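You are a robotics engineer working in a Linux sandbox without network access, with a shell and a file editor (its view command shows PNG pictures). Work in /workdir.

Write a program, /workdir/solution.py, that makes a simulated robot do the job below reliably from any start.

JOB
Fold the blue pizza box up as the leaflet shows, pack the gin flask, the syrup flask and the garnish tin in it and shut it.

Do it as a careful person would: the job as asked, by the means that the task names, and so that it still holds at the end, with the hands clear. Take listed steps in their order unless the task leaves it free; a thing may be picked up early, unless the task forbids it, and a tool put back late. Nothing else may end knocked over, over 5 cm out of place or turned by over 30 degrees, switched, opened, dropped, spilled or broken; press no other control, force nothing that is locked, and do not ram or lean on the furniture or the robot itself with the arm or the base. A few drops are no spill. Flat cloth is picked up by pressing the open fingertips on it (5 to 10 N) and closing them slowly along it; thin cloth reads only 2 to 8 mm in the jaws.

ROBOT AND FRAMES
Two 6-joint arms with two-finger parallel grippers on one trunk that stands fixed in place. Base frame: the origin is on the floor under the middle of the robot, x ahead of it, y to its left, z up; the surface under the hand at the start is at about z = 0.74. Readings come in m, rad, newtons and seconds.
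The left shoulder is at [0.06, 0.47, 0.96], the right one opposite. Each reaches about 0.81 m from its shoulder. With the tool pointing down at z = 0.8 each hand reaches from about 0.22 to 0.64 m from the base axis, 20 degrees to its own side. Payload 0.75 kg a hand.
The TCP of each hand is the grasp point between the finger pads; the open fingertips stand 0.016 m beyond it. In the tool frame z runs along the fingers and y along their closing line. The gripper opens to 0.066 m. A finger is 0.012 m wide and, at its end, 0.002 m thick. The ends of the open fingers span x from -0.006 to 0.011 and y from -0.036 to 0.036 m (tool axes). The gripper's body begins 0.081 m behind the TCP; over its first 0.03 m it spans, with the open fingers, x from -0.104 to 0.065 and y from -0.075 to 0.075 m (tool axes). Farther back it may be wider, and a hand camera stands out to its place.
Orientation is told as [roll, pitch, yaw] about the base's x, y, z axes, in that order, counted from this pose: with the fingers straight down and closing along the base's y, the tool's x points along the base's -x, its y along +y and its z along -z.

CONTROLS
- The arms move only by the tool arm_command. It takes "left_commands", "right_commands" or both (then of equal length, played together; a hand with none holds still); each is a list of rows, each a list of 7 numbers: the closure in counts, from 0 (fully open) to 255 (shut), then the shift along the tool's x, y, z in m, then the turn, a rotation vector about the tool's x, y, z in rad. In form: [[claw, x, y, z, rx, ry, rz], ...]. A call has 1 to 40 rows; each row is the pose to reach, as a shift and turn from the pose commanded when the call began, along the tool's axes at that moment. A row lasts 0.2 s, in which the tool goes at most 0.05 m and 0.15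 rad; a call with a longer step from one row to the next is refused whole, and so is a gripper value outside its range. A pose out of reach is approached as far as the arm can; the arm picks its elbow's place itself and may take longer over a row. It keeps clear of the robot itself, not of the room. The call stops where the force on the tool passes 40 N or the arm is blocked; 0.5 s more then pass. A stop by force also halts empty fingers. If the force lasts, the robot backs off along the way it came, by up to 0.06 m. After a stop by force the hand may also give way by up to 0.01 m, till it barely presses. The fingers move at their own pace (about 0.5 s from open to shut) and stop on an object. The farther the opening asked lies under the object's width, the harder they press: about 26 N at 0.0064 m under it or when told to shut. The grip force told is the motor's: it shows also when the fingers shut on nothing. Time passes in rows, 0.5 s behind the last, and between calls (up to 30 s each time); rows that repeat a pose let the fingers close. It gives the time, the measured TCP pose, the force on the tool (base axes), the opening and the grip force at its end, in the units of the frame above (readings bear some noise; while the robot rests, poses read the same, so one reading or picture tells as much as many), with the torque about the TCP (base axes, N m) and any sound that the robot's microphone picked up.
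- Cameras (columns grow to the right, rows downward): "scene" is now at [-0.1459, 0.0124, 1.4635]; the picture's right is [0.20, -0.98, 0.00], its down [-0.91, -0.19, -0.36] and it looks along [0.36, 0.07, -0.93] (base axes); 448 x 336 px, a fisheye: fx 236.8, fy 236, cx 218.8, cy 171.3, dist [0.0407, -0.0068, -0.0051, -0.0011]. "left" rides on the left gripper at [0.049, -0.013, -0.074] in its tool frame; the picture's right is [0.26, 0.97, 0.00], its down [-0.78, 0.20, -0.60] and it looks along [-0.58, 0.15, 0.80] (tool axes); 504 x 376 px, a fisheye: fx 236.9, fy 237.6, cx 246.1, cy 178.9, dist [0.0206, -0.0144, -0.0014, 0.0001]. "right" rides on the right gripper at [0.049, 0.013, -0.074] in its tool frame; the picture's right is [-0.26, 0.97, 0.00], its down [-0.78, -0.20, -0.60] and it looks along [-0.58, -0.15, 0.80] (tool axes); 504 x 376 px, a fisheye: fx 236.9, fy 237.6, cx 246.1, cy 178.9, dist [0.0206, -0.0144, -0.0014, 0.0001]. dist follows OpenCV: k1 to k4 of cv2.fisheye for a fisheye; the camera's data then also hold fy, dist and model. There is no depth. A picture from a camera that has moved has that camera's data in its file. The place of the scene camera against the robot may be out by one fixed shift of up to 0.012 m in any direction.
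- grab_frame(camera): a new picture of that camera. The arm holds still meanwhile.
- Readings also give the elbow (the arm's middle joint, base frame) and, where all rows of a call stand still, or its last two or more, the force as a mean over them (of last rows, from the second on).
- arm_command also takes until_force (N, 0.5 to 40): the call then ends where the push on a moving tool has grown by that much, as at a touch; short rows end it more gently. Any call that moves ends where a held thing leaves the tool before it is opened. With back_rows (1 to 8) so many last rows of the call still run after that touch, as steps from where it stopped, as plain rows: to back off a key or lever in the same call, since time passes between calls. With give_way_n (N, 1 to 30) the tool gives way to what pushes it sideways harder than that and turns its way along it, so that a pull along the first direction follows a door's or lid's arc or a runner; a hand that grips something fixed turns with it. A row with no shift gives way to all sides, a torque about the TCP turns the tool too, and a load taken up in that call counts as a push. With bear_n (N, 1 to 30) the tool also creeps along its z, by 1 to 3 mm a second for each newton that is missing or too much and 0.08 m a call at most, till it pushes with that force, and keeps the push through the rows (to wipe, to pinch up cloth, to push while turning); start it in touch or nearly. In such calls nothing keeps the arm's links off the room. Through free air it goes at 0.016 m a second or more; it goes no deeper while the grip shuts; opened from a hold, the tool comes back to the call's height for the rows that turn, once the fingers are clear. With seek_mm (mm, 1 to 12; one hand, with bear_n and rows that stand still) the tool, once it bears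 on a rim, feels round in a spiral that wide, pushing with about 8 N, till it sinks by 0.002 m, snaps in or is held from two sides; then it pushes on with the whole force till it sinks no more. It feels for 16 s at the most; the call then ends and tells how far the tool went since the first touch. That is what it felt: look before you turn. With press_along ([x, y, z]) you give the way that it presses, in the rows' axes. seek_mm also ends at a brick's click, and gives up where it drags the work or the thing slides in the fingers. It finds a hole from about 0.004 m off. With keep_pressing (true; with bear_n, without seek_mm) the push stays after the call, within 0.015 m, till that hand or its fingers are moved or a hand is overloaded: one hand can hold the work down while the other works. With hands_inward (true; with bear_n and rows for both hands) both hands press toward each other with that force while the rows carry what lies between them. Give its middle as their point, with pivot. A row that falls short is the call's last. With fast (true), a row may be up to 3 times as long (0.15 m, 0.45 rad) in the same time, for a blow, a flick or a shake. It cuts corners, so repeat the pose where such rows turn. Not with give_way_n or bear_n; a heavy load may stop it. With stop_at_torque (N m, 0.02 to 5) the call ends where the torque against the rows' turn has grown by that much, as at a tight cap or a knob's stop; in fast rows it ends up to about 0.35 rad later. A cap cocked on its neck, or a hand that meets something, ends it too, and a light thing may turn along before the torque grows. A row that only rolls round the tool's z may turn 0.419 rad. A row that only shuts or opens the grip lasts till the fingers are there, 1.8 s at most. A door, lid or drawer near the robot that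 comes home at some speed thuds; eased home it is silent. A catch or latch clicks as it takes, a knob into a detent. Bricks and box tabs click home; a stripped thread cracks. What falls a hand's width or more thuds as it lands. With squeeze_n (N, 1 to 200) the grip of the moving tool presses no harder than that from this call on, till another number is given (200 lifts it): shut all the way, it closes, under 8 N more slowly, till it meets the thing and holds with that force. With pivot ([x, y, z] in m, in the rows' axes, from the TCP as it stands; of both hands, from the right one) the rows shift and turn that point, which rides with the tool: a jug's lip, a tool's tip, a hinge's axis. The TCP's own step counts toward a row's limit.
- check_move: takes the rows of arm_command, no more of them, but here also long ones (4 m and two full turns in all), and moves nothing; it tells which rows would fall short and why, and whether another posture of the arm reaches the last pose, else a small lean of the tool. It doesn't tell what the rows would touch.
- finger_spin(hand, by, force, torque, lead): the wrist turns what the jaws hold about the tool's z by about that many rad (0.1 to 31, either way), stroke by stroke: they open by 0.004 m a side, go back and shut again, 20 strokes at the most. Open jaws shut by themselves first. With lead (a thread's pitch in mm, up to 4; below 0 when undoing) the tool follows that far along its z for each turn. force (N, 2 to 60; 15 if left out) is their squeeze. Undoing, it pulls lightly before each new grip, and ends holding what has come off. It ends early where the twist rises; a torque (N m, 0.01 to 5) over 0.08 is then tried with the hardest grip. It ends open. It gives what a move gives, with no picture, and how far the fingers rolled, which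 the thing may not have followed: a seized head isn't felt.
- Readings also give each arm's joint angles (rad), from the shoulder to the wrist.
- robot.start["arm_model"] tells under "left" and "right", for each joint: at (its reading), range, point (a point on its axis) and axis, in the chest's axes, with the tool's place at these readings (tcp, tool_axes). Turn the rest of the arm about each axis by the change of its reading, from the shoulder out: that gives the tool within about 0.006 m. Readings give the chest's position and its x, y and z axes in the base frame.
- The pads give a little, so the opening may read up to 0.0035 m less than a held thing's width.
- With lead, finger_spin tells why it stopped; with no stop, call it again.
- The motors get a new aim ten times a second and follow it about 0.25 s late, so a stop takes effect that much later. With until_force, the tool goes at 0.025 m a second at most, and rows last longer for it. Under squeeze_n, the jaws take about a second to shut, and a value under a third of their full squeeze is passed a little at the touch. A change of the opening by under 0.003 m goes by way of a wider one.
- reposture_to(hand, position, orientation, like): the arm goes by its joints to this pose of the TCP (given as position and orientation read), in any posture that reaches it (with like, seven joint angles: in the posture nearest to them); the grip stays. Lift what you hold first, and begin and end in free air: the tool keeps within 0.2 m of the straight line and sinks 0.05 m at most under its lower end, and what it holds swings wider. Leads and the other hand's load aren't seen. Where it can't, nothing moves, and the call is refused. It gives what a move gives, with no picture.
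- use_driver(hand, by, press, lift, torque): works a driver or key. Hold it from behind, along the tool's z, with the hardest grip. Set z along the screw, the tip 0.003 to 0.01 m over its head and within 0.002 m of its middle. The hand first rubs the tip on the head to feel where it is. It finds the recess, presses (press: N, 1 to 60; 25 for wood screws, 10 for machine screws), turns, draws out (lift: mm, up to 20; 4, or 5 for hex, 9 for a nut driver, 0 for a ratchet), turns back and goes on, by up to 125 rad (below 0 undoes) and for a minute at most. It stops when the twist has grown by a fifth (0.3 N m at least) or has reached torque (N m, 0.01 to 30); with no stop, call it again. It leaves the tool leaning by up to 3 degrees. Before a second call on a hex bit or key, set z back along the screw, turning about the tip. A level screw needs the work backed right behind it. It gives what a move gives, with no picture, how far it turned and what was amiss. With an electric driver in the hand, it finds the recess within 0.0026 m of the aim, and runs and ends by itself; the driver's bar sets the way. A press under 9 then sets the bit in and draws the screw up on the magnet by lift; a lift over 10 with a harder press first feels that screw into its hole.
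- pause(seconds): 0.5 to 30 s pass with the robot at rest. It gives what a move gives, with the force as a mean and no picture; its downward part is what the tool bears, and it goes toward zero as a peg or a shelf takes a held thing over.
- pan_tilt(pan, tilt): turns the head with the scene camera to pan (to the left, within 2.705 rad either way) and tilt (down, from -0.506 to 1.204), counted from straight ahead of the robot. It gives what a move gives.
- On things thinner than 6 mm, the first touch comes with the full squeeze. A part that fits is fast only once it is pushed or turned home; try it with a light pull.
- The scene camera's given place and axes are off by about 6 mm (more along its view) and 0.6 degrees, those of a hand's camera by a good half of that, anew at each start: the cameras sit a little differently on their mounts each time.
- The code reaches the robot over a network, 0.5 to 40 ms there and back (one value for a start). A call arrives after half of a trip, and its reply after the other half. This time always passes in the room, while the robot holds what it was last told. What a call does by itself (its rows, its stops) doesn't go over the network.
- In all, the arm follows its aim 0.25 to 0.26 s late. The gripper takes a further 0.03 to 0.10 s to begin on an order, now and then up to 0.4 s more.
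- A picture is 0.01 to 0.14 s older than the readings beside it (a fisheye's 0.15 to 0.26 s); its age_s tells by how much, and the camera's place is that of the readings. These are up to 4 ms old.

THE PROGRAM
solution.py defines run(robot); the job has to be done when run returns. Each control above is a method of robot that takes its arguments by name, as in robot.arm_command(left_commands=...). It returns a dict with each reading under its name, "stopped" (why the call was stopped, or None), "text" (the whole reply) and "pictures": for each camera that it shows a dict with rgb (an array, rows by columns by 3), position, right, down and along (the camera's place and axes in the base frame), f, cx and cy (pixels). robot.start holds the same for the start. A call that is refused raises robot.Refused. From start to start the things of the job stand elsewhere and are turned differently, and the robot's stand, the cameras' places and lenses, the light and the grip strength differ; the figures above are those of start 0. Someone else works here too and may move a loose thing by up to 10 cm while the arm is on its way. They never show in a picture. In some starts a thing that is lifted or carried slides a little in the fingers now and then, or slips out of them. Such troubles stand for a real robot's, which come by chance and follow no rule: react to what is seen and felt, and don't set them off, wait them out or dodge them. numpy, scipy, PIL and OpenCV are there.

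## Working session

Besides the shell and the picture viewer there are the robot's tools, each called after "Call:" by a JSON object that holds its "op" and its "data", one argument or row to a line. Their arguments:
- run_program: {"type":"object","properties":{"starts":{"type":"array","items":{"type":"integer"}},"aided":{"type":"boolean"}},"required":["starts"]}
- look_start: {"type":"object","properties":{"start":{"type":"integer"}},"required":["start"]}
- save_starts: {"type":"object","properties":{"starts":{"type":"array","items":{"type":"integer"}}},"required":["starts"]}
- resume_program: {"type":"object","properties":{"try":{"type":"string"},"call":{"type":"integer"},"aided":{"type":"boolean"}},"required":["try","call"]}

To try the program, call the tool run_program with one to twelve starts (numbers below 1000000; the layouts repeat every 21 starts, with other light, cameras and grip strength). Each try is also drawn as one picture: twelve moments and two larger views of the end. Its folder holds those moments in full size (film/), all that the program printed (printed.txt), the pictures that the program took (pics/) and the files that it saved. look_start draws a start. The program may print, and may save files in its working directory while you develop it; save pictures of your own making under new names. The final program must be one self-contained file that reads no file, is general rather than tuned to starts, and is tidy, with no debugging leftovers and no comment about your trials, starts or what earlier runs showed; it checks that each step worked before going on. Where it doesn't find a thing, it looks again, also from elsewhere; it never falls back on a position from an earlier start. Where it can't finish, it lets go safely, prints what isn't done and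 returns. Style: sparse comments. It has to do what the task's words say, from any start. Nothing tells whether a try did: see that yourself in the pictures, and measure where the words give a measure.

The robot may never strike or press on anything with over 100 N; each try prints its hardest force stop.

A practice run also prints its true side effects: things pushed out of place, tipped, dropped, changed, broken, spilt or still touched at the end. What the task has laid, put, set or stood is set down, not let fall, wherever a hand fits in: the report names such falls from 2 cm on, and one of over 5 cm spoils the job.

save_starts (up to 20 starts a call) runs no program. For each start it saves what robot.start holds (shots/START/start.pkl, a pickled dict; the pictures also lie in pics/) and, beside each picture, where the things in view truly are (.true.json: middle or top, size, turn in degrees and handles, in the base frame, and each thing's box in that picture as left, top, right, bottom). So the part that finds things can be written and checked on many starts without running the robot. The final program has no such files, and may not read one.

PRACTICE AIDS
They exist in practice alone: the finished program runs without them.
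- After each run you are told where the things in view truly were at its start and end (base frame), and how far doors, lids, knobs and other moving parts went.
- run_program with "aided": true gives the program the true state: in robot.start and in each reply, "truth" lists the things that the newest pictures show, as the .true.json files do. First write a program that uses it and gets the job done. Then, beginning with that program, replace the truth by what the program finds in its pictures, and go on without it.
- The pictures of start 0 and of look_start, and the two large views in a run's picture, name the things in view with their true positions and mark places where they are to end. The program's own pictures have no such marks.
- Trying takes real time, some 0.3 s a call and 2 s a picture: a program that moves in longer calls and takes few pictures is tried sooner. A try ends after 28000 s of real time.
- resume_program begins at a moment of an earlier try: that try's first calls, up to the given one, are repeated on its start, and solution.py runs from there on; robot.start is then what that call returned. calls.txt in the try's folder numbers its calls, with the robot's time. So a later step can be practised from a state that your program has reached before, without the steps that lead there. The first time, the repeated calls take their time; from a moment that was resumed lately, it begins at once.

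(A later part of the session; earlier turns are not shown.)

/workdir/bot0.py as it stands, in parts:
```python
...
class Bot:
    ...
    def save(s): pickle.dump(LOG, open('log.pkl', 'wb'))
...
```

```bash
cd /workdir; cat kin.py cam.py model.py
```

```text
import math
import numpy as np
from scipy.spatial.transform import Rotation as Rot

D = math.radians
R0 = np.diag([-1.0, 1.0, -1.0])
SIDE = {'left': -1.0, 'right': 1.0}
L1, L2, L3, A1 = 0.3059, 0.3, 0.1998, 0.1963


def Rx(a):
    c, s = math.cos(a), math.sin(a)
    return np.array([[1, 0, 0], [0, c, -s], [0, s, c]])


def Ry(a):
    c, s = math.cos(a), math.sin(a)
    return np.array([[c, 0, s], [0, 1, 0], [-s, 0, c]])


def Rz(a):
    c, s = math.cos(a), math.sin(a)
    return np.array([[c, -s, 0], [s, c, 0], [0, 0, 1]])


def rpy2R(o):
    return Rz(o[2]) @ Ry(o[1]) @ Rx(o[0]) @ R0


def logR(R):
    return Rot.from_matrix(R).as_rotvec()


def expR(v):
    return Rot.from_rotvec(v).as_matrix()


def shoulder(h):
    return np.array([0.06, -0.47 * SIDE[h], 0.96])


def fk(h, q, jac=False):
    s = SIDE[h]
    S = shoulder(h)
    Ra = Rz(s * q[0])
    E = S + Ra @ Ry(q[1] + A1) @ [0, 0, L1]
    Rf = Ra @ Ry(q[1] + q[2])
    W = E + Rf[:, 2] * L2
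    Rg = Rf @ Rz(s * q[3])
    R = Rg @ Ry(q[4]) @ Rz(s * q[5])
    p = W + R[:, 2] * L3
    if not jac:
        return p, R
    ax = [np.array([0, 0, s]), Ra[:, 1], Ra[:, 1], s * Rf[:, 2], Rg[:, 1], s * R[:, 2]]
    pt = [S, S, E, W, W, W]
    return p, R, np.array([np.r_[np.cross(a, p - o), a] for a, o in zip(ax, pt)]).T


def ik(h, p, R, near=None):
    s = SIDE[h]
    w = p - R[:, 2] * L3 - shoulder(h)
    d = np.linalg.norm(w)
    if d > L1 + L2 - 1e-4:
        return None
    head = math.atan2(w[1], w[0])
    lean = math.atan2(math.hypot(w[0], w[1]), w[2])
    a = math.acos((L1 * L1 + d * d - L2 * L2) / (2 * L1 * d))
    b = math.acos((L2 * L2 + d * d - L1 * L1) / (2 * L2 * d))
    q2 = lean - a - A1
    q3 = lean + b - q2
    M = (Rz(head) @ Ry(q2 + q3)).T @ R
    q5 = math.acos(np.clip(M[2, 2], -1, 1))
    q4 = math.atan2(M[1, 2], M[0, 2])
    q6 = math.atan2(M[2, 1], -M[2, 0])
    q = np.array([s * head, q2, q3, s * q4, q5, s * q6])
    if near is not None:
        wrap = lambda x: (x + math.pi) % (2 * math.pi) - math.pi
        alt = q * [1, 1, 1, 1, -1, 1] + [0, 0, 0, math.pi, 0, math.pi]
        cands = [near + wrap(c - near) for c in (q, alt)]
        q = min(cands, key=lambda c: np.abs(c - near).sum())
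    return q


def q6(r, h):
    return np.delete(np.array(r[h + '_joint angles']), 2)
import cv2


class Cam:
    """A fisheye picture with its pose: R's columns are right, down, along."""

    def __init__(self, d):
        self.rgb = np.asarray(d['rgb'])
        self.p = np.array(d['position'], float)
        u, _, vt = np.linalg.svd(np.array([d['right'], d['down'], d['along']], float).T)
        self.R = u @ vt
        self.f = np.array([d['f'], d.get('fy', d['f'])], float)
        self.c = np.array([d['cx'], d['cy']], float)
        self.k = np.array(d.get('dist', [0, 0, 0, 0]), float)

    def bend(self, t):
        s, k = t * t, self.k
        return t * (1 + s * (k[0] + s * (k[1] + s * (k[2] + s * k[3]))))

    def pixel(self, X):
        r = np.maximum(np.hypot(X[..., 0], X[..., 1]), 1e-9)
        t = np.minimum(np.arctan2(r, X[..., 2]), 1.35)
        return X[..., :2] * (self.bend(t) / r)[..., None] * self.f + self.c

    def project(self, P):
        return self.pixel((np.asarray(P, float) - self.p) @ self.R)

    def ray(self, uv):
        m = (np.asarray(uv, float) - self.c) / self.f
        r = np.maximum(np.linalg.norm(m, axis=-1), 1e-9)
        t = r.copy()
        for _ in range(6):
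            t = np.minimum(t + r - self.bend(t), 1.4)
        return np.concatenate([m * (np.sin(t) / r)[..., None], np.cos(t)[..., None]], -1)

    def on_plane(self, uv, z):
        d = self.ray(uv) @ self.R.T
        return self.p + d * ((z - self.p[2]) / np.minimum(d[..., 2], -1e-3))[..., None]


def sample(img, uv):
    m = uv.astype(np.float32)
    return cv2.remap(img, m[..., 0], m[..., 1], cv2.INTER_LINEAR, borderMode=cv2.BORDER_CONSTANT)
from scipy.optimize import least_squares


def pose(p, R=np.eye(3)):
    T = np.eye(4)
    T[:3, :3], T[:3, 3] = R, p
    return T


def apply(T, P):
    return np.asarray(P, float) @ T[:3, :3].T + T[:3, 3]


def mirrored(half):
    return half + [(-x, y) for x, y in half[::-1]]


def make_panels():
    """Panel name -> (parent, hinge point, outward way, outline) of the flat blank, in mm."""
    out = {'base': (None, (0, 0), (0, 1), mirrored([(91.5, -96.5), (91.5, 96.5)]))}
    out['front'] = ('base', (0, 96.5), (0, 1), mirrored([(92.3, 96.5), (92.3, 147.6)]))
    out['top'] = ('front', (0, 147.6), (0, 1), mirrored([(90, 147.6), (90, 154.3)]))
    out['inner'] = ('top', (0, 154.3), (0, 1), mirrored([(88.3, 154.3), (86.3, 202), (70, 202), (67, 205), (34, 205), (31, 202)]))
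    out['back'] = ('base', (0, -96.5), (0, -1), mirrored([(91, -147.6), (91, -96.5)]))
    out['lid'] = ('back', (0, -147.6), (0, -1), mirrored([(86.8, -330.8), (86.8, -147.6)]))
    out['flap'] = ('lid', (0, -330.8), (0, -1), mirrored([(69.4, -372), (81.4, -330.8)]))
    wing = [(86.8, -323), (128.7, -305.7), (128.7, -199.5), (119.8, -182), (112.7, -171), (105, -162), (97, -156.5), (86.8, -153)]
    for s in (1, -1):
        flip = lambda pts: [(s * x, y) for x, y in pts][::s]
        out['side', s] = ('base', (91.5 * s, 0), (s, 0), flip([(91.5, -93.2), (142.8, -93.2), (142.8, 93.2), (91.5, 93.2)]))
        out['wing', s] = ('lid', (86.8 * s, 0), (s, 0), flip(wing))
        for e, top, end in ((1, 141.2, 151.7), (-1, 140.3, 151.0)):
            ear = [(95, 93.2), (top, 93.2), (top, 131.3), (top - 9.7, end), (95, end)]
            out['ear', s, e] = (('side', s), (0, 93.2 * e), (0, e), flip([(x, e * y) for x, y in ear][::e]))
    return out


PANELS = make_panels()
CARD = 0.003


def panel_frames(angles):
    F = {}
    for name, (parent, at, way, _) in PANELS.items():
        if parent is None:
            F[name] = np.eye(4)
            continue
        R = expR(np.array([way[1], -way[0], 0.0]) * angles.get(name, 0.0))
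        o = np.array([at[0] / 1000, at[1] / 1000, CARD / 2])
        F[name] = F[parent] @ pose(o - R @ o, R)
    return F


def make_rims():
    rims = {}
    for name, (_, _, _, pts) in PANELS.items():
        pts = np.array(pts, float) / 1000
        P, T, ring = [], [], []
        for a, b in zip(pts, np.roll(pts, -1, 0)):
            length = np.linalg.norm(b - a)
            n = max(1, int(length / 0.004))
            ring += [a + (b - a) * k / n for k in range(0, n, 3)]
            P += [a + (b - a) * k / n for k in range(1, n)]
            T += [(b - a) / length] * (n - 1)
        rims[name] = [np.c_[v, np.zeros(len(v))] for v in (P, T, ring)]
    return rims


RIMS = make_rims()
UP = np.array([0, 0, CARD])


def box_mask(cam, B, F):
    mask = np.zeros(cam.rgb.shape[:2], np.uint8)
    for name, (_, _, ring) in RIMS.items():
        for k in (0, 0.5, 1):
            uv = cam.project(apply(B @ F[name], ring + UP * k))
            cv2.fillPoly(mask, [np.round(uv * 8).astype(np.int32)], 1, shift=3)
    return mask


def colour_maps(rgb):
    f = cv2.GaussianBlur(rgb.astype(np.float32), (0, 0), 0.7)
    tint, top = f[..., 2] - f[..., 0], f.max(2)
    blue = (tint > 0.22 * top) & (tint > 9)
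    other = (tint < 0.05 * top) & (top > 70) | (tint < -6)
    return tint, blue.astype(np.float32), other.astype(np.float32)


def outline_points(cam, B, F):
    """Rim points on the box's outline in the picture: panel, local point, pixel, outward normal."""
    mask = box_mask(cam, B, F).astype(np.float32)
    out = []
    for name, (P, T, _) in RIMS.items():
        M = B @ F[name]
        lo, hi = cam.project(apply(M, P)), cam.project(apply(M, P + UP))
        t = cam.project(apply(M, P + T * 1e-4)) - lo
        n = np.c_[-t[:, 1], t[:, 0]] / (np.linalg.norm(t, axis=1)[:, None] + 1e-12)
        upper = (cam.p - M[:3, 3]) @ M[:3, 2] > CARD / 2
        seen = (apply(M, P) - cam.p) @ cam.R[:, 2] > 0.42 * np.linalg.norm(apply(M, P) - cam.p, axis=1)
        for nn in (n, -n):
            rim = np.where((((hi - lo) * nn).sum(1) > 0)[:, None], hi, lo)
            m = sample(mask, rim[:, None] + nn[:, None] * np.array([-1.5, 2.5, 5.0])[None, :, None])
            ok = seen & (m[:, 0] > 0.5) & (m[:, 1:].max(1) < 0.1)
            if ok.any():
                out.append((name, (P + UP * upper)[ok], (hi if upper else lo)[ok], nn[ok]))
    return out


def find_edges(maps, uv, n, reach):
    s = np.arange(-reach - 5, reach + 5.01, 0.5)
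    U = uv[:, None] + n[:, None] * s[None, :, None]
    V, In, Out = (sample(m, U) for m in maps)
    score = np.minimum(In[:, 3:-15], In[:, 5:-13]) * np.minimum(Out[:, 18:], Out[:, 15:-3]) * (V[:, 7:-11] - V[:, 11:-7])
    i = np.argmax(score * np.exp(-(s[9:-9] / reach) ** 2 / 2), 1)
    k = np.arange(len(i))
    prof = V[k[:, None], i[:, None] + np.arange(3, 16)]
    hi, lo = prof[:, :2].mean(1), prof[:, -2:].mean(1)
    d = s[i + 3] - 0.25 + 0.5 * np.clip((prof - lo[:, None]) / (hi - lo + 1e-6)[:, None], 0, 1).sum(1)
    return uv + n * d[:, None], score[k, i] > 8


def fit_box(cam, B, angles, free=None, spread=(0.015,) * 3 + (0.06,) * 3, about=None, reaches=(30, 20, 12, 8, 5, 4, 3)):
    """Fits the box's pose and the fold angles named in free (name -> spread) to its outline."""
    free = free or {}
    maps = colour_maps(cam.rgb)
    o = B[:3, 3] if about is None else about
    scale = np.r_[spread, list(free.values())]

    def state(x):
        x = x * scale
        R = expR(x[3:6])
        return pose(o + x[:3] - R @ o, R) @ B, {**angles, **{k: angles.get(k, 0.0) + v for k, v in zip(free, x[6:])}}

    x, good, J = np.zeros(len(scale)), 0, np.eye(len(scale))
    for reach in reaches:
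        Bx, ax = state(x)
        obs = []
        for name, P, uv, n in outline_points(cam, Bx, panel_frames(ax)):
            U, ok = find_edges(maps, uv, n, reach)
            if ok.any():
                obs.append((name, P[ok], U[ok], n[ok]))
        if not obs:
            break
        U, n = (np.vstack([o_[k] for o_ in obs]) for k in (2, 3))

        def gaps(x):
            Bx, ax = state(x)
            F = panel_frames(ax)
            return ((cam.project(np.vstack([apply(Bx @ F[name], P) for name, P, _, _ in obs])) - U) * n).sum(1)

        for _ in range(3):
            r = gaps(x)
            w = 1 / np.sqrt(1 + (r / max(0.7, reach / 5)) ** 2) / max(2.0, reach / 2)
            J = np.vstack([np.array([(gaps(x + 1e-3 * e) - r) * 1e3 * w for e in np.eye(len(x))]).T, np.eye(len(x))])
            x = x - np.linalg.lstsq(J, np.r_[r * w, x], rcond=None)[0]
        good = int((np.abs(gaps(x)) < 1.2).sum())
    sure = np.sqrt(np.diag(np.linalg.inv(J.T @ J))) * scale
    return (*state(x), good, dict(zip(free, sure[6:])))


MOUNT = np.array([[-0.2559, -0.7757, -0.5769], [0.9667, -0.2054, -0.1527], [0.0, -0.5967, 0.8024]])


def mount_guess(h):
    s = SIDE[h]
    return pose([0.0486, 0.0129 * s, -0.074], MOUNT * [[s, 1, 1], [1, s, s], [s, 1, 1]])


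def fit_mount(h, pics):
    """Places the hand's camera in the tool frame so that the open fingertips lie where it sees them."""
    M = mount_guess(h)
    cam = Cam(pics[0])
    cam.p, cam.R = M[:3, 3].copy(), M[:3, :3]
    g = cv2.GaussianBlur(np.max([np.asarray(p['rgb']).max(2) for p in pics], 0).astype(np.float32), (0, 0), 0.6)
    a, b = np.array(TIP[0]), np.array(TIP[1])
    lines = [(a + TIP[2], a), (a, b), (b, b + TIP[3])]
    P = np.array([u + (v - u) * k for u, v in lines for k in np.linspace(0.12, 0.88, 10)])
    T = np.repeat([v - u for u, v in lines], 10, 0)
    P, T = np.r_[P, P * [1, -1, 1]] / 1000, np.r_[T, T * [1, -1, 1]] * 1e-5
    t = cam.project(P + T) - cam.project(P)
    n = np.c_[-t[:, 1], t[:, 0]] / np.linalg.norm(t, axis=1)[:, None] * np.repeat([1, -1], 30)[:, None]
    grid = np.stack(np.meshgrid(*[np.arange(-10, 10.1, 1.0)] * 2, np.arange(-12, 12.1, 1.5)), -1).reshape(-1, 3) / 1000
    uv = cam.project(P[None] - grid[:, None])
    dark, light = sample(g, uv - 2.5 * n), sample(g, uv + 2.5 * n)
    x = grid[np.clip((light - dark) / (dark + 15), -1, 1.5).mean(1).argmax()]
    s, k = np.arange(-6, 6.01, 0.5), np.arange(len(P))
    uv = cam.project(P - x)
    V = sample(g, uv[:, None] + n[:, None] * s[None, :, None])
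    i = np.argmax(V[:, 8:-4] - V[:, 4:-8], 1)
    prof = V[k[:, None], i[:, None] + np.arange(13)]
    lo, hi = prof[:, :2].mean(1), prof[:, -2:].mean(1)
    U = uv + n * (s[i] - 0.25 + 0.5 * np.clip((hi[:, None] - prof) / (hi - lo + 1e-6)[:, None], 0, 1).sum(1))[:, None]
    ok = hi - lo > 25
    fit = least_squares(lambda x: np.r_[((cam.project(P - x) - U) * n).sum(1)[ok], x / 0.01], x, loss='cauchy', f_scale=0.6, x_scale=0.001)
    M[:3, 3] += fit.x
    return M, int((np.abs(fit.fun[:-3]) < 1).sum())


TIP = [(8.6, 33, 16), (-1.6, 33, 16), (1.95, 8.9, -14.0), (-3.2, 0.0, -16.0)]
```

```bash
cd /workdir; cat arm.py dev.py e.py
```

```text
OPEN = 0.066
FRICTION = np.array([3, 20, 9, 5, 5, 5]) / 1000
SAG = np.array([0, 14, -2, 0, 12, 0]) / 1000
YIELD = np.array([5.5, 3.5, 2.3, 10, 8, 40]) / 1000
LOW = np.array([-3.0, -1.75, 0.25, -3.0, -1.8, -3.0])
HIGH = np.array([3.0, 1.18, 3.0, 3.0, 2.15, 3.0])


class Failed(Exception):
    pass


def blend(A, B, k):
    return pose(A[:3, 3] + (B[:3, 3] - A[:3, 3]) * k, A[:3, :3] @ expR(logR(A[:3, :3].T @ B[:3, :3]) * k))


def apart(A, B):
    return np.linalg.norm(A[:3, 3] - B[:3, 3]), np.linalg.norm(logR(A[:3, :3].T @ B[:3, :3]))


def claw(opening):
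    return int(round(255 * (1 - np.clip(opening / OPEN, 0, 1))))


class Arm:
    """One arm: keeps the commanded pose and leads the joints by their friction and sag."""

    def __init__(self, rig, h):
        self.rig, self.h = rig, h
        self.want = self.read()
        self.sent = self.want.copy()
        self.q = ik(h, self.want[:3, 3], self.want[:3, :3], q6(rig.last, h))
        self.lead = np.zeros(6)
        self.trim = np.zeros(6)
        self.force, self.spot = np.zeros(3), np.array([0.0035, 0, 0.016])
        self.grip = claw(self.opening())
        self.mount = mount_guess(h)

    def read(self):
        r = self.rig.last
        return pose(r[self.h + '_position'], rpy2R(r[self.h + '_orientation']))

    def opening(self):
        return self.rig.last[self.h + '_opening']

    def solve(self, T, near=None):
        q = ik(self.h, T[:3, 3], T[:3, :3], self.q if near is None else near)
        return q if q is not None and (q > LOW).all() and (q < HIGH).all() else None

    def strain(self, q, force):
        """How far the joints give when the fingertip pushes with this force."""
        _, R, J = fk(self.h, q, True)
        return YIELD * (J.T @ np.r_[force, np.cross(R @ self.spot, force)])

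    def command(self):
        return pose(*fk(self.h, self.q + self.lead * FRICTION - SAG + self.trim + self.strain(self.q, self.force)))

    def plan(self, poses, opening, push, step, turn):
        """Commanded poses and claw values along the straight legs through poses."""
        out, last = [], self.sent
        for T, width, F in zip(poses, opening, push):
            start, F0, F = self.want, self.force, self.force if F is None else np.array(F, float)
            d, a = apart(start, T)
            n = max(1, math.ceil(max(d / step, a / turn, np.linalg.norm(F - F0) / 4) - 1e-6))
            self.grip = self.grip if width is None else claw(width)
            for k in range(1, n + 1):
                q = self.solve(blend(start, T, k / n))
                self.lead = np.clip(self.lead + (q - self.q) / 0.003 + self.strain(q, (F - F0) / n) / 0.006, -1, 1)
                self.q, self.force = q, F0 + (F - F0) * k / n
                C = self.command()
                d, a = apart(last, C)
                m = max(1, math.ceil(max(d / 0.048, a / 0.145)))
                out += [(blend(last, C, j / m), self.grip) for j in range(1, m + 1)]
                last = C
            self.want = T
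        return out

    def reaches(self, *poses):
        start, q = self.want, self.q
        for T in poses:
            for k in np.linspace(0, 1, 9)[1:]:
                q = self.solve(blend(start, T, k), q)
                if q is None:
                    return False
            start = T
        return True

    def rows(self, part):
        inv = np.linalg.inv(self.sent)
        self.sent = part[-1][0]
        return [[g, *map(float, (inv @ C)[:3, 3]), *map(float, logR((inv @ C)[:3, :3]))] for C, g in part]

    def move(self, *poses, opening=None, push=(0, 0, 0), step=0.03, turn=0.1, hold=0, **kw):
        if not self.reaches(*poses):
            raise Failed('the %s hand cannot reach %s' % (self.h, np.round(poses[-1][:3, 3], 3)))
        opening, push = (v if isinstance(v, list) else [v] * len(poses) for v in (opening, push))
        plan = self.plan(poses, opening, push, step, turn)
        plan += plan[-1:] * hold
        for i in range(0, len(plan), 40):
            r = self.rig.send(**{self.h + '_commands': self.rows(plan[i:i + 40])}, **kw)
            if r['stopped']:
                self.want = self.sent = self.read()
                self.q, self.lead, self.force = self.solve(self.want), np.zeros(6), np.zeros(3)
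                break
        return r

    def jaws(self, opening, hold=1, **kw):
        self.grip = claw(opening)
        return self.rig.send(**{self.h + '_commands': [[self.grip] + [0.0] * 6] * hold}, **kw)

    def rest(self):
        """Drops the lead: the joints' friction keeps the pose and the push."""
        self.lead = np.zeros(6)
        return self.rig.send(**{self.h + '_commands': self.rows([(self.command(), self.grip)])})

    def settle(self, T, tol=0.0015, tries=3):
        """Goes to T in free air and takes out what the readings show is left."""
        self.move(T, step=0.02)
        for _ in range(tries):
            now = self.read()
            d, a = apart(now, T)
            if d < tol and a < 6 * tol:
                break
            q = self.solve(now)
            sent = ik(self.h, self.sent[:3, 3], self.sent[:3, :3], q)
            self.trim = np.clip(sent - q + SAG - self.lead * FRICTION, -0.025, 0.025)
            self.want, self.q = now, q
            self.move(T)

    def look(self):
        self.rig.pause(0.5)
        cam = Cam(self.rig.frame(self.h))
        C = self.read() @ self.mount
        cam.p, cam.R = C[:3, 3], C[:3, :3]
        return cam
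import pickle
np.set_printoptions(suppress=True, linewidth=200, precision=1)
LOG = []
NAMES = {'left side': ('side', 1), 'right side': ('side', -1), 'front wall': 'front', 'wall top': 'top', 'inner wall': 'inner', 'back wall': 'back', 'lid': 'lid', 'lid flap': 'flap',
         'left lid wing': ('wing', 1), 'right lid wing': ('wing', -1), 'left front ear': ('ear', 1, 1), 'left back ear': ('ear', 1, -1), 'right front ear': ('ear', -1, 1), 'right back ear': ('ear', -1, -1)}
def short(k): return k if isinstance(k, str) else k[0][0] + ''.join('+' if s > 0 else '-' for s in k[1:])
class Rig:
    def __init__(s, robot):
        s.robot = robot; s.last = robot.start; s.true = {}; s.trueB = None; s.note(s.last)
        s.left, s.right = Arm(s, 'left'), Arm(s, 'right')
        if s.last['t'] == 0:
            for a in (s.left, s.right):
                a.sent = pose(a.sent[:3, 3] + [0, 0, 0.003], R0)
                a.mount = fit_mount(a.h, [s.last['pictures'][a.h]])[0]
    def note(s, r):
        for t in r.get('truth', []):
            n = t['name'].replace('blue pizza box ', '')
            if 'now' in t and n in NAMES: s.true[NAMES[n]] = D(t['now'])
            if n == 'blue pizza box': s.trueB = pose([*t['centre'][:2], 0.74], Rz(D(t['yaw'] - 180))); s.tb = (t['centre'], (t['yaw']) % 360 - 180, t['tilt'])
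        LOG.append(dict(r={a: b for a, b in r.items() if a not in ('text', 'scene', 'left', 'right', 'arm_model')}, last={a: b for a, b in s.last.items() if a not in ('text', 'pictures', 'truth', 'scene', 'left', 'right', 'arm_model')}, true=dict(s.true), trueB=s.trueB, sent={h: getattr(s, h).sent.copy() for h in SIDE if hasattr(s, h)}))
    def send(s, **kw):
        s.last = s.robot.arm_command(**kw); s.note(s.last); return s.last
    def frame(s, c):
        r = s.robot.grab_frame(camera=c); s.note(r); return r['pictures'][c]
    def pause(s, t):
        s.last = s.robot.pause(seconds=t); s.note(s.last)
    def head(s, pan, tilt):
        s.last = s.robot.pan_tilt(pan=pan, tilt=tilt); s.note(s.last)
    def tell(s, what, a=None):
        x = ''
        if a is not None: x = 'err %s %s op %.1f F %s' % ((a.read() - a.want)[:3, 3] * 1000, np.degrees(logR(a.read()[:3, :3] @ a.want[:3, :3].T)), a.opening() * 1000, np.round(s.last[a.h + '_contact_force']).astype(int))
        print('#%d' % (len(LOG) - 1), what, x, s.tb, ' '.join('%s=%.1f' % (short(k), np.degrees(v)) for k, v in s.true.items() if abs(v) > 0.005), s.last['stopped'] or '', *[l for l in s.last['text'].split('\n') if 'sound' in l or 'heard' in l])
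def run(robot):
    g = Rig(robot)
    try: main(g)
    finally: pickle.dump(LOG, open('log.pkl', 'wb'))
def hand(tip, R, y=0.0):
    return pose(np.array(tip) / 1000 - R @ [0.0035, y / 1000, 0.016], R)
def aim(yaw, roll=0, pitch=0):
    # closing line (tool y) along box heading yaw; roll lifts the +y finger; pitch leans the body to tool +x
    return Rz(D(yaw - 90)) @ R0 @ Rx(-D(roll)) @ Ry(-D(pitch))
def tipat(g, a, s=1):
    return apply(np.linalg.inv(g.trueB) @ a.read(), [0.0035, s * a.opening() / 2, 0.016]) * 1000
def locate(g, a, B=None, free=None):
    cam = a.look(); B0 = g.trueB if B is None else B
    Bh, ang, good, sure = fit_box(cam, B0, g.true, free, about=a.read()[:3, 3])
    T = np.linalg.inv(Bh) @ a.read()
    print('  fit', good, 'tips', apply(T, [[0.0035, -a.opening() / 2, 0.016], [0.0035, a.opening() / 2, 0.016]]).ravel() * 1000, 'corr', (apply(Bh, T[:3, 3]) - apply(B0, T[:3, 3])) * 1000, np.degrees(logR(Bh[:3, :3] @ B0[:3, :3].T)))
    return Bh
def main(g):
    a, l = g.right, g.left
    B = g.trueB
    a.move(pose([0.42, -0.27, 0.97], R0))
    L = lambda z: B @ hand([-45, -10, z], aim(180, 0, -40))
    l.move(L(80)); l.settle(L(12)); l.move(L(1), step=0.004); l.move(L(1), push=B[:3, :3] @ [3, 0, -18]); g.tell('hold', l); l.rest(); g.tell('rest', l)
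    a.spot = np.array([0.0035, 0.03, 0.016])
    def H(t, roll, out=0, dz=0):
        r = 51.3
        return B @ hand([91.5 + r * math.cos(D(t)) + out, -45, r * math.sin(D(t)) + dz + 3 * math.sin(D(-roll))], aim(0, roll), 30)
    F = lambda h, v: B[:3, :3] @ [-h, 0, v]
    def say(t):
        s = np.degrees(g.true['side', 1]); u = a.read()[:3, 3] - shoulder('right'); f = np.array(g.last['right_contact_force']); u /= np.hypot(*u[:2])
        print('   %s s %.1f tip %s op %.1f f %.1f Ft %.1f Fz %.1f' % (t, s, tipat(g, a), a.opening() * 1000, g.last['right_grasp_force'], f[1] * u[0] - f[0] * u[1], f[2]), g.tb[0][:2], g.last['stopped'] or ''); return s
    for r0 in (-8, -14, -20):
        B = g.trueB
        a.move(H(0, -5, 6, 40), opening=0.06)
        a.settle(H(0, -5, 5, 12))
        B = locate(g, a, g.trueB)
        a.move(H(0, -5, 5, -1), step=0.004, push=F(0, -3)); say('down')
        a.move(H(0, -5, -1, -1), step=0.003, push=F(6, -3)); say('touch')
        a.move(H(0, -20, -1, -1), turn=0.04, push=F(6, -3)); say('roll')
        a.move(H(0, -20, 4, -1), step=0.003, push=F(-2, -3))
        a.move(H(0, r0, 4, -1), turn=0.05, push=F(0, -3)); say('back')
        a.move(H(0, r0, -1, -1), step=0.003, push=F(10, -3)); say('load')
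        for t in (5, 11, 18, 26, 35, 45):
            f = min(5.5, 0.42 * t); a.move(H(t, r0, -1), push=F(9, (f - 9 * math.sin(D(t))) / math.cos(D(t))), step=0.003); s = say(t)
            if t > 6 and s < t / 3: break
        else: break
    else: return
    B = g.trueB
    arc = lambda t: B @ hand([91.5 + 42 * math.cos(D(t)) + 1.5 * math.sin(D(t)), -50, 42 * math.sin(D(t)) + 1.5 - 1.5 * math.cos(D(t))], aim(0, -10 if t < 60 else 0), 14)
    a.move(H(60, r0, -1, -6), push=F(7, 0), step=0.004); say(60)
    a.move(arc(40), opening=0.028, step=0.005); say('sw')
    cur = 40
    for t, wait in ((70, 0), (70, 20), (100, 0), (120, 0), (140, 0), (160, 0)):
        U = np.linspace(cur, t, 8)[1:]
        a.move(*[arc(u) for u in U], push=[F(6 * math.sin(D(u)), 6 * math.cos(D(u))) for u in U], step=0.01); say(t)
        if wait: g.pause(wait); say('held')
        cur = max(25, t * .45 - 10)
        a.move(*[arc(u) for u in np.linspace(t, cur, 12)[1:]], step=0.01); say('back')
    g.pause(10); say('later'); g.pause(30); say('later')
```

```bash
cd /workdir; ls runs | tail -40; ls runs/030*; ls start0/pics; ls v; cat runs/030*/printed.txt | tail -50
```

```text
006_start5
006_start6
006_start7
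006_start8
006_start9
007_start10
007_start11
007_start12
007_start13
007_start14
007_start15
007_start16
007_start17
007_start18
007_start19
008_start3
009_start0
009_start1
009_start3
010_start3
011_start3
012_start3
013_start3
014_start3
015_start3
016_start3
017_start3
018_start3
019_start3
020_start3
021_start3
022_start3
023_start3
024_start3
025_start3
026_start3
027_start3
028_start12
029_start3
030_start10
calls.txt
film
film.png
log.pkl
pics
printed.txt
solution.py
000_left.json
000_left.png
000_right.json
000_right.png
000_scene.json
000_scene.png
a.png
b.png
ortho.png
#7 hold err [ 0.4 -1.9  3.2] [-0.5 -0.7 -0. ] op 66.0 F [  5 -16  15] ([0.33, -0.143, 0.741], -5.0, 0)  
#8 rest err [ 0.5 -1.2  3.3] [-0.1 -0.6  0.1] op 66.0 F [-5  2 10] ([0.33, -0.142, 0.741], -5.0, 0)  
  fit 167 tips [ 91.3 -44.9  20.1 151.1 -45.9  14.7] corr [-1.   1.3  0.1] [ 1.1 -0.5  0.6]
   down s 0.0 tip [147.5 -43.1   0.3] op 59.8 f 0.0 Ft 0.4 Fz 8.5 [0.33, -0.142] 
   touch s 0.0 tip [141.4 -42.7   0.4] op 60.8 f 2.8 Ft -3.5 Fz -6.6 [0.33, -0.142] 
   roll s 0.6 tip [141.6 -42.8   0.5] op 60.7 f 1.6 Ft -1.0 Fz 3.4 [0.33, -0.142] 
   back s 0.6 tip [149.2 -45.4   0.4] op 60.1 f 0.3 Ft -2.2 Fz -4.6 [0.33, -0.142] 
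   load s 0.5 tip [141.8 -41.    0.6] op 61.4 f 4.0 Ft -6.0 Fz -6.0 [0.33, -0.142] 
   5 s 5.7 tip [141.4 -43.2   4.8] op 61.4 f 4.9 Ft -5.2 Fz -9.8 [0.328, -0.142] 
   11 s 10.4 tip [140.7 -43.4   9.2] op 61.1 f 3.7 Ft -5.7 Fz -10.8 [0.328, -0.142] 
   18 s 15.5 tip [139.8 -43.2  13.7] op 61.1 f 3.1 Ft -5.8 Fz -13.4 [0.328, -0.142] 
   26 s 24.0 tip [137.4 -43.4  20.8] op 61.1 f 3.7 Ft -6.2 Fz -12.3 [0.328, -0.142] 
   35 s 33.9 tip [133.5 -43.2  28.5] op 61.0 f 3.5 Ft -5.6 Fz -9.2 [0.328, -0.142] 
   45 s 45.1 tip [127.3 -43.2  36.4] op 61.0 f 2.8 Ft -5.5 Fz -6.9 [0.328, -0.142] 
   60 s 58.3 tip [118.1 -43.8  42.8] op 60.8 f 2.5 Ft -3.9 Fz -5.5 [0.328, -0.142] 
   sw s 44.7 tip [127.2 -48.4  30.8] op 27.9 f 0.5 Ft 1.1 Fz 2.6 [0.328, -0.142] 
   70 s 70.9 tip [108.  -48.7  44. ] op 28.3 f 2.1 Ft -3.2 Fz -6.8 [0.328, -0.142] 
   back s 36.1 tip [134.5 -48.6  21.7] op 27.8 f 0.1 Ft 1.3 Fz 4.7 [0.328, -0.142] 
   70 s 72.3 tip [107.  -49.   42.2] op 28.3 f 0.9 Ft -3.5 Fz -8.2 [0.328, -0.142] 
   held s 73.5 tip [106.1 -48.8  44.6] op 28.2 f 1.0 Ft -1.5 Fz -6.2 [0.328, -0.142] 
   back s 40.6 tip [133.6 -49.2  21.4] op 27.8 f 0.1 Ft 0.4 Fz 4.0 [0.328, -0.142] 
   100 s 97.9 tip [ 85.7 -50.   44.3] op 28.5 f 2.1 Ft -3.3 Fz -8.1 [0.328, -0.142] 
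   back s 47.5 tip [129.2 -48.3  28.8] op 27.8 f 0.0 Ft 1.0 Fz 4.0 [0.328, -0.142] 
   120 s 115.3 tip [ 73.2 -49.1  41.5] op 28.5 f 2.0 Ft -2.2 Fz -7.0 [0.328, -0.142] 
   back s 57.3 tip [124.3 -49.2  33.5] op 27.8 f 0.0 Ft 1.0 Fz 2.3 [0.328, -0.142] 
   140 s 133.6 tip [ 61.6 -49.6  33.5] op 28.2 f 1.3 Ft -1.2 Fz 2.2 [0.328, -0.142] 
   back s 67.0 tip [119.4 -48.7  38.1] op 27.8 f 0.1 Ft 0.9 Fz 2.5 [0.328, -0.142] 
   160 s 140.6 tip [ 59.5 -48.2  28.2] op 28.1 f 0.9 Ft -2.8 Fz 18.8 [0.328, -0.142] 
   back s 73.8 tip [114.9 -50.3  42. ] op 27.8 f 0.0 Ft -0.6 Fz 3.5 [0.328, -0.142] 
   later s 73.8 tip [116.1 -49.5  41.9] op 27.8 f 0.0 Ft -0.5 Fz 3.1 [0.328, -0.142] 
   later s 73.8 tip [116.  -50.2  39.8] op 27.8 f 0.1 Ft -0.4 Fz 2.2 [0.328, -0.142] 
```

View /workdir/start0/pics/000_scene.png

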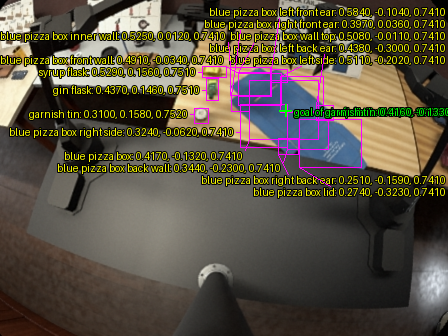

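View /workdir/runs/030_start10/film.png

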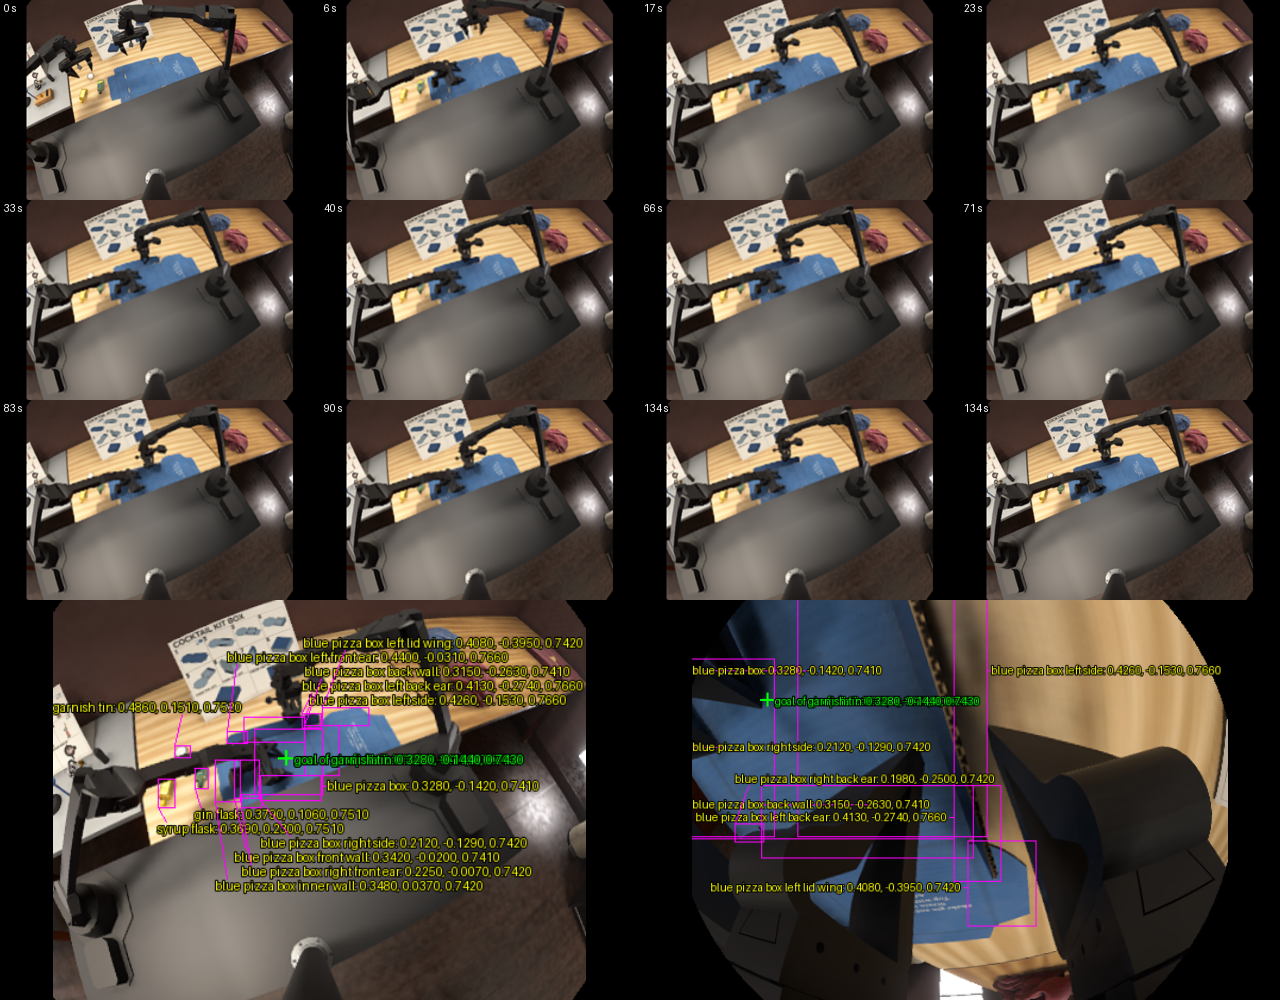

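```bash
cd /workdir; ls shots/0 shots/0/pics; python3 -c "
import json
d=json.load(open('shots/0/pics/000_scene.true.json'))
for t in (d if isinstance(d,list) else d.get('things',d)): print(t)
"; ls runs | head -30; ls pics
```

```text
shots/0:
pics
start.pkl

shots/0/pics:
000_left.json
000_left.png
000_left.true.json
000_right.json
000_right.png
000_right.true.json
000_scene.json
000_scene.png
000_scene.true.json
{'name': 'blue pizza box', 'centre': [0.417, -0.132, 0.741], 'size': [0.183, 0.193, 0.003], 'yaw': 143.0, 'tilt': 0, 'foot_top_z': [0.74, 0.743], 'box': [249, 80, 318, 139]}
{'name': 'gin flask', 'centre': [0.437, 0.146, 0.751], 'size': [0.04, 0.093, 0.022], 'yaw': 98.0, 'tilt': 0, 'foot_top_z': [0.74, 0.762], 'box': [206, 78, 218, 100]}
{'name': 'blue pizza box inside', 'top': [0.416, -0.133, 0.743], 'size': [0.156, 0.156], 'yaw': 143.0}
{'name': 'syrup flask', 'centre': [0.529, 0.156, 0.751], 'size': [0.04, 0.093, 0.022], 'yaw': -178.0, 'tilt': 0, 'foot_top_z': [0.74, 0.762], 'box': [202, 66, 226, 77]}
{'name': 'garnish tin', 'centre': [0.31, 0.158, 0.752], 'size': [0.048, 0.048, 0.024], 'yaw': 1.0, 'tilt': 0, 'foot_top_z': [0.74, 0.764], 'box': [194, 108, 208, 123]}
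{'name': 'blue pizza box back wall', 'centre': [0.344, -0.23, 0.741], 'moves': 'turns', 'axis': [-0.8, 0.6, 0.0], 'pivot': [0.359, -0.209, 0.741], 'now': -0.0, 'shut_open': [90.0, 0.0], 'box': [287, 111, 328, 149]}
{'name': 'blue pizza box right side', 'centre': [0.324, -0.062, 0.741], 'moves': 'turns', 'axis': [0.6, 0.8, 0.0], 'pivot': [0.344, -0.077, 0.741], 'now': 0.0, 'shut_open': [90.0, 0.0], 'box': [240, 104, 287, 147]}
{'name': 'blue pizza box left side', 'centre': [0.511, -0.202, 0.741], 'moves': 'turns', 'axis': [-0.6, -0.8, 0.0], 'pivot': [0.49, -0.187, 0.741], 'now': 0.0, 'shut_open': [90.0, 0.0], 'box': [280, 76, 323, 112]}
{'name': 'blue pizza box front wall', 'centre': [0.491, -0.034, 0.741], 'moves': 'turns', 'axis': [0.8, -0.6, 0.0], 'pivot': [0.475, -0.055, 0.741], 'now': -0.0, 'shut_open': [90.0, 0.0], 'box': [238, 73, 281, 105]}
{'name': 'blue pizza box right back ear', 'centre': [0.251, -0.159, 0.741], 'handles': [[0.241, -0.179, 0.741]], 'moves': 'turns', 'axis': [-0.8, 0.6, 0.0], 'pivot': [0.267, -0.136, 0.741], 'now': 0.0, 'shut_open': [90.0, 0.0], 'box': [278, 138, 298, 154]}
{'name': 'blue pizza box left back ear', 'centre': [0.438, -0.3, 0.741], 'handles': [[0.416, -0.311, 0.741]], 'moves': 'turns', 'axis': [-0.8, 0.6, 0.0], 'pivot': [0.456, -0.277, 0.741], 'now': 0.0, 'shut_open': [90.0, 0.0], 'box': [316, 105, 333, 120]}
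{'name': 'blue pizza box wall top', 'centre': [0.508, -0.011, 0.741], 'moves': 'turns', 'axis': [0.8, -0.6, 0.0], 'pivot': [0.506, -0.014, 0.741], 'now': -0.0, 'shut_open': [90.0, 0.0], 'box': [238, 72, 271, 96]}
{'name': 'blue pizza box right front ear', 'centre': [0.397, 0.036, 0.741], 'handles': [[0.414, 0.052, 0.741]], 'moves': 'turns', 'axis': [0.8, -0.6, 0.0], 'pivot': [0.379, 0.013, 0.741], 'now': -0.0, 'shut_open': [90.0, 0.0], 'box': [231, 95, 249, 111]}
{'name': 'blue pizza box left front ear', 'centre': [0.584, -0.104, 0.741], 'handles': [[0.59, -0.08, 0.741]], 'moves': 'turns', 'axis': [0.8, -0.6, 0.0], 'pivot': [0.567, -0.128, 0.741], 'now': -0.0, 'shut_open': [90.0, 0.0], 'box': [271, 69, 287, 82]}
{'name': 'blue pizza box inner wall', 'centre': [0.525, 0.012, 0.741], 'handles': [[0.535, 0.025, 0.741]], 'moves': 'turns', 'axis': [0.8, -0.6, 0.0], 'pivot': [0.51, -0.009, 0.741], 'now': -0.0, 'shut_open': [90.0, 0.0], 'box': [230, 67, 270, 95]}
{'name': 'blue pizza box lid', 'centre': [0.274, -0.323, 0.741], 'moves': 'turns', 'axis': [-0.8, 0.6, 0.0], 'pivot': [0.329, -0.25, 0.741], 'now': -0.0, 'shut_open': [90.0, 0.0], 'box': [299, 119, 361, 167]}
002_start6
003_start0
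004_start0
005_start1
006_start0
006_start1
006_start2
006_start3
006_start4
006_start5
006_start6
006_start7
006_start8
006_start9
007_start10
007_start11
007_start12
007_start13
007_start14
007_start15
007_start16
007_start17
007_start18
007_start19
008_start3
009_start0
009_start1
009_start3
010_start3
011_start3
```

```bash
cd /workdir; ls runs/002_start6 runs/002_start6/pics runs/003_start0/pics runs/004_start0/pics | head -80; ls pics | head; ls -la v
```

```text
runs/002_start6:
pics

runs/002_start6/pics:
000_left.json
000_left.png
000_right.json
000_right.png
000_scene.json
000_scene.png

runs/003_start0/pics:
000_left.json
000_left.png
000_right.json
000_right.png
000_scene.json
000_scene.png
002_right.json
002_right.png
004_right.json
004_right.png
006_right.json
006_right.png
009_right.json
009_right.png
011_right.json
011_right.png
015_left.json
015_left.png
016_right.json
016_right.png
018_scene.json
018_scene.png
020_left.json
020_left.png
021_scene.json
021_scene.png

runs/004_start0/pics:
000_left.json
000_left.png
000_right.json
000_right.png
000_scene.json
000_scene.png
002_right.json
002_right.png
004_right.json
004_right.png
006_right.json
006_right.png
008_right.json
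008_right.png
011_right.json
011_right.png
013_right.json
013_right.png
016_right.json
016_right.png
019_right.json
019_right.png
021_right.json
021_right.png
023_right.json
023_right.png
026_right.json
026_right.png
028_right.json
028_right.png
030_right.json
030_right.png
035_left.json
035_left.png
038_left.json
038_left.png
041_left.json
041_left.png
042_right.json
042_right.png
total 5112
drwxr-xr-x 2 agent agent    4096 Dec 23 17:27 .
drwxr-xr-x 7 agent agent    4096 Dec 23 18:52 ..
-rw-r--r-- 1 agent agent 2152228 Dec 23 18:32 a.png
-rw-r--r-- 1 agent agent 2462936 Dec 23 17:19 b.png
-rw-r--r-- 1 agent agent  603160 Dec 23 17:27 ortho.png
```

```bash
cd /workdir; cat sheet.py ov.py crop.py; python3 - <<'E'
from PIL import Image
import glob
fs=sorted(glob.glob('runs/004_start0/pics/*right.png'))
ims=[Image.open(f).resize((336,250)) for f in fs]
W=Image.new('RGB',(336*4,250*4))
for i,im in enumerate(ims[:16]): W.paste(im,(336*(i%4),250*(i//4)))
W.save('v/a.png'); print(fs)
E
```

```text
import sys,cv2,numpy as np,os
# usage: sheet.py out cols scale rot files...
out,cols,sc,rot=sys.argv[1],int(sys.argv[2]),float(sys.argv[3]),int(sys.argv[4])
ims=[]
for f in sys.argv[5:]:
    im=cv2.imread(f)
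    if rot and 'scene' not in f and 'film' not in f: im=cv2.rotate(im,cv2.ROTATE_180)
    im=cv2.resize(im,None,fx=sc,fy=sc,interpolation=cv2.INTER_CUBIC if sc>1 else cv2.INTER_AREA)
    cv2.putText(im,os.path.basename(f)[:-4],(3,14),0,0.5,(0,255,255),1)
    ims.append(im)
H=max(i.shape[0] for i in ims);W=max(i.shape[1] for i in ims)
ims=[cv2.copyMakeBorder(i,0,H-i.shape[0],0,W-i.shape[1],0) for i in ims]
while len(ims)%cols: ims.append(np.zeros_like(ims[0]))
cv2.imwrite(out,np.vstack([np.hstack(ims[i:i+cols]) for i in range(0,len(ims),cols)]))
# usage: ov.py run cam idx... : overlays of the model fit
import sys
src=open('solution.py').read() if 0 else ''.join(open(f).read() for f in ('kin.py','cam.py','model.py'))
exec(src)
import pickle
np.set_printoptions(suppress=True, linewidth=200, precision=1)
L=pickle.load(open(f'runs/{sys.argv[1]}/log.pkl','rb')); h=sys.argv[2]
M,n=fit_mount(h,[L[0]['r']['pictures'][h]]); ims=[]
for i in map(int,sys.argv[3:]):
    e=L[i]; l=e['last']; T=pose(l[h+'_position'],rpy2R(l[h+'_orientation'])); c=Cam(e['r']['pictures'][h]); C=T@M; c.p,c.R=C[:3,3],C[:3,:3]
    B,ang,good,_=fit_box(c,e['trueB'],e['true'],about=T[:3,3]); F=panel_frames(ang); maps=colour_maps(c.rgb)
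    K=2; im=cv2.resize(c.rgb[...,::-1],None,fx=K,fy=K,interpolation=cv2.INTER_CUBIC); res=[]
    for name,P,uv,n in outline_points(c,B,F):
        U,ok=find_edges(maps,uv,n,3); d=((U-uv)*n).sum(1)
        if ok.any(): res.append('%s:%d:%.1f'%(name,ok.sum(),np.median(d[ok])))
        for u,o in zip(uv,ok): cv2.circle(im,tuple(np.round((u+.5)*K-.5).astype(int)),1,(0,255,0) if o else (0,0,255),-1)
    w=l[h+'_opening']/2; Tb=np.linalg.inv(B)@T; Tt=np.linalg.inv(e['trueB'])@T; tips=[[0.0035,-w,0.016],[0.0035,w,0.016]]
    print(i,good,'tips',apply(Tb,tips).ravel()*1000,'read',apply(Tt,tips).ravel()*1000,' '.join(res) if 0 else ''); ims.append(im)
while len(ims)>1 and len(ims)%2: ims.append(ims[0]*0)
cv2.imwrite('v/a.png',ims[0] if len(ims)==1 else np.vstack([np.hstack(ims[i:i+2]) for i in range(0,len(ims),2)]))
# usage: crop.py run cam finger(+-1) half scale cols idx... : zoom on a fingertip
import sys,pickle
exec(''.join(open(f).read() for f in ('kin.py','cam.py','model.py')))
L=pickle.load(open(f'runs/{sys.argv[1]}/log.pkl','rb')); h=sys.argv[2]; s=int(sys.argv[3]); half=int(sys.argv[4]); K=int(sys.argv[5]); cols=int(sys.argv[6])
M=mount_guess(h); ims=[]
idx=list(map(int,sys.argv[7:])) or [i for i,e in enumerate(L) if i and h in e['r'].get('pictures',{})]
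for i in idx:
    e=L[i]; c=Cam(e['r']['pictures'][h]); c.p,c.R=M[:3,3],M[:3,:3]
    u,v=np.round(c.project([0.0035,s*e['last'][h+'_opening']/2,0.016])).astype(int)
    im=np.pad(c.rgb[...,::-1],((half,half),(half,half),(0,0)))[v:v+2*half,u:u+2*half]
    im=(255*(im/255.)**.7).astype(np.uint8)
    im=cv2.resize(im,None,fx=K,fy=K,interpolation=cv2.INTER_CUBIC); cv2.putText(im,str(i),(3,16),0,.6,(0,255,255),2); ims.append(im)
while len(ims)%cols: ims.append(ims[0]*0)
cv2.imwrite('v/a.png',np.vstack([np.hstack(ims[i:i+cols]) for i in range(0,len(ims),cols)]))
['runs/004_start0/pics/000_right.png', 'runs/004_start0/pics/002_right.png', 'runs/004_start0/pics/004_right.png', 'runs/004_start0/pics/006_right.png', 'runs/004_start0/pics/008_right.png', 'runs/004_start0/pics/011_right.png', 'runs/004_start0/pics/013_right.png', 'runs/004_start0/pics/016_right.png', 'runs/004_start0/pics/019_right.png', 'runs/004_start0/pics/021_right.png', 'runs/004_start0/pics/023_right.png', 'runs/004_start0/pics/026_right.png', 'runs/004_start0/pics/028_right.png', 'runs/004_start0/pics/030_right.png', 'runs/004_start0/pics/042_right.png']
```

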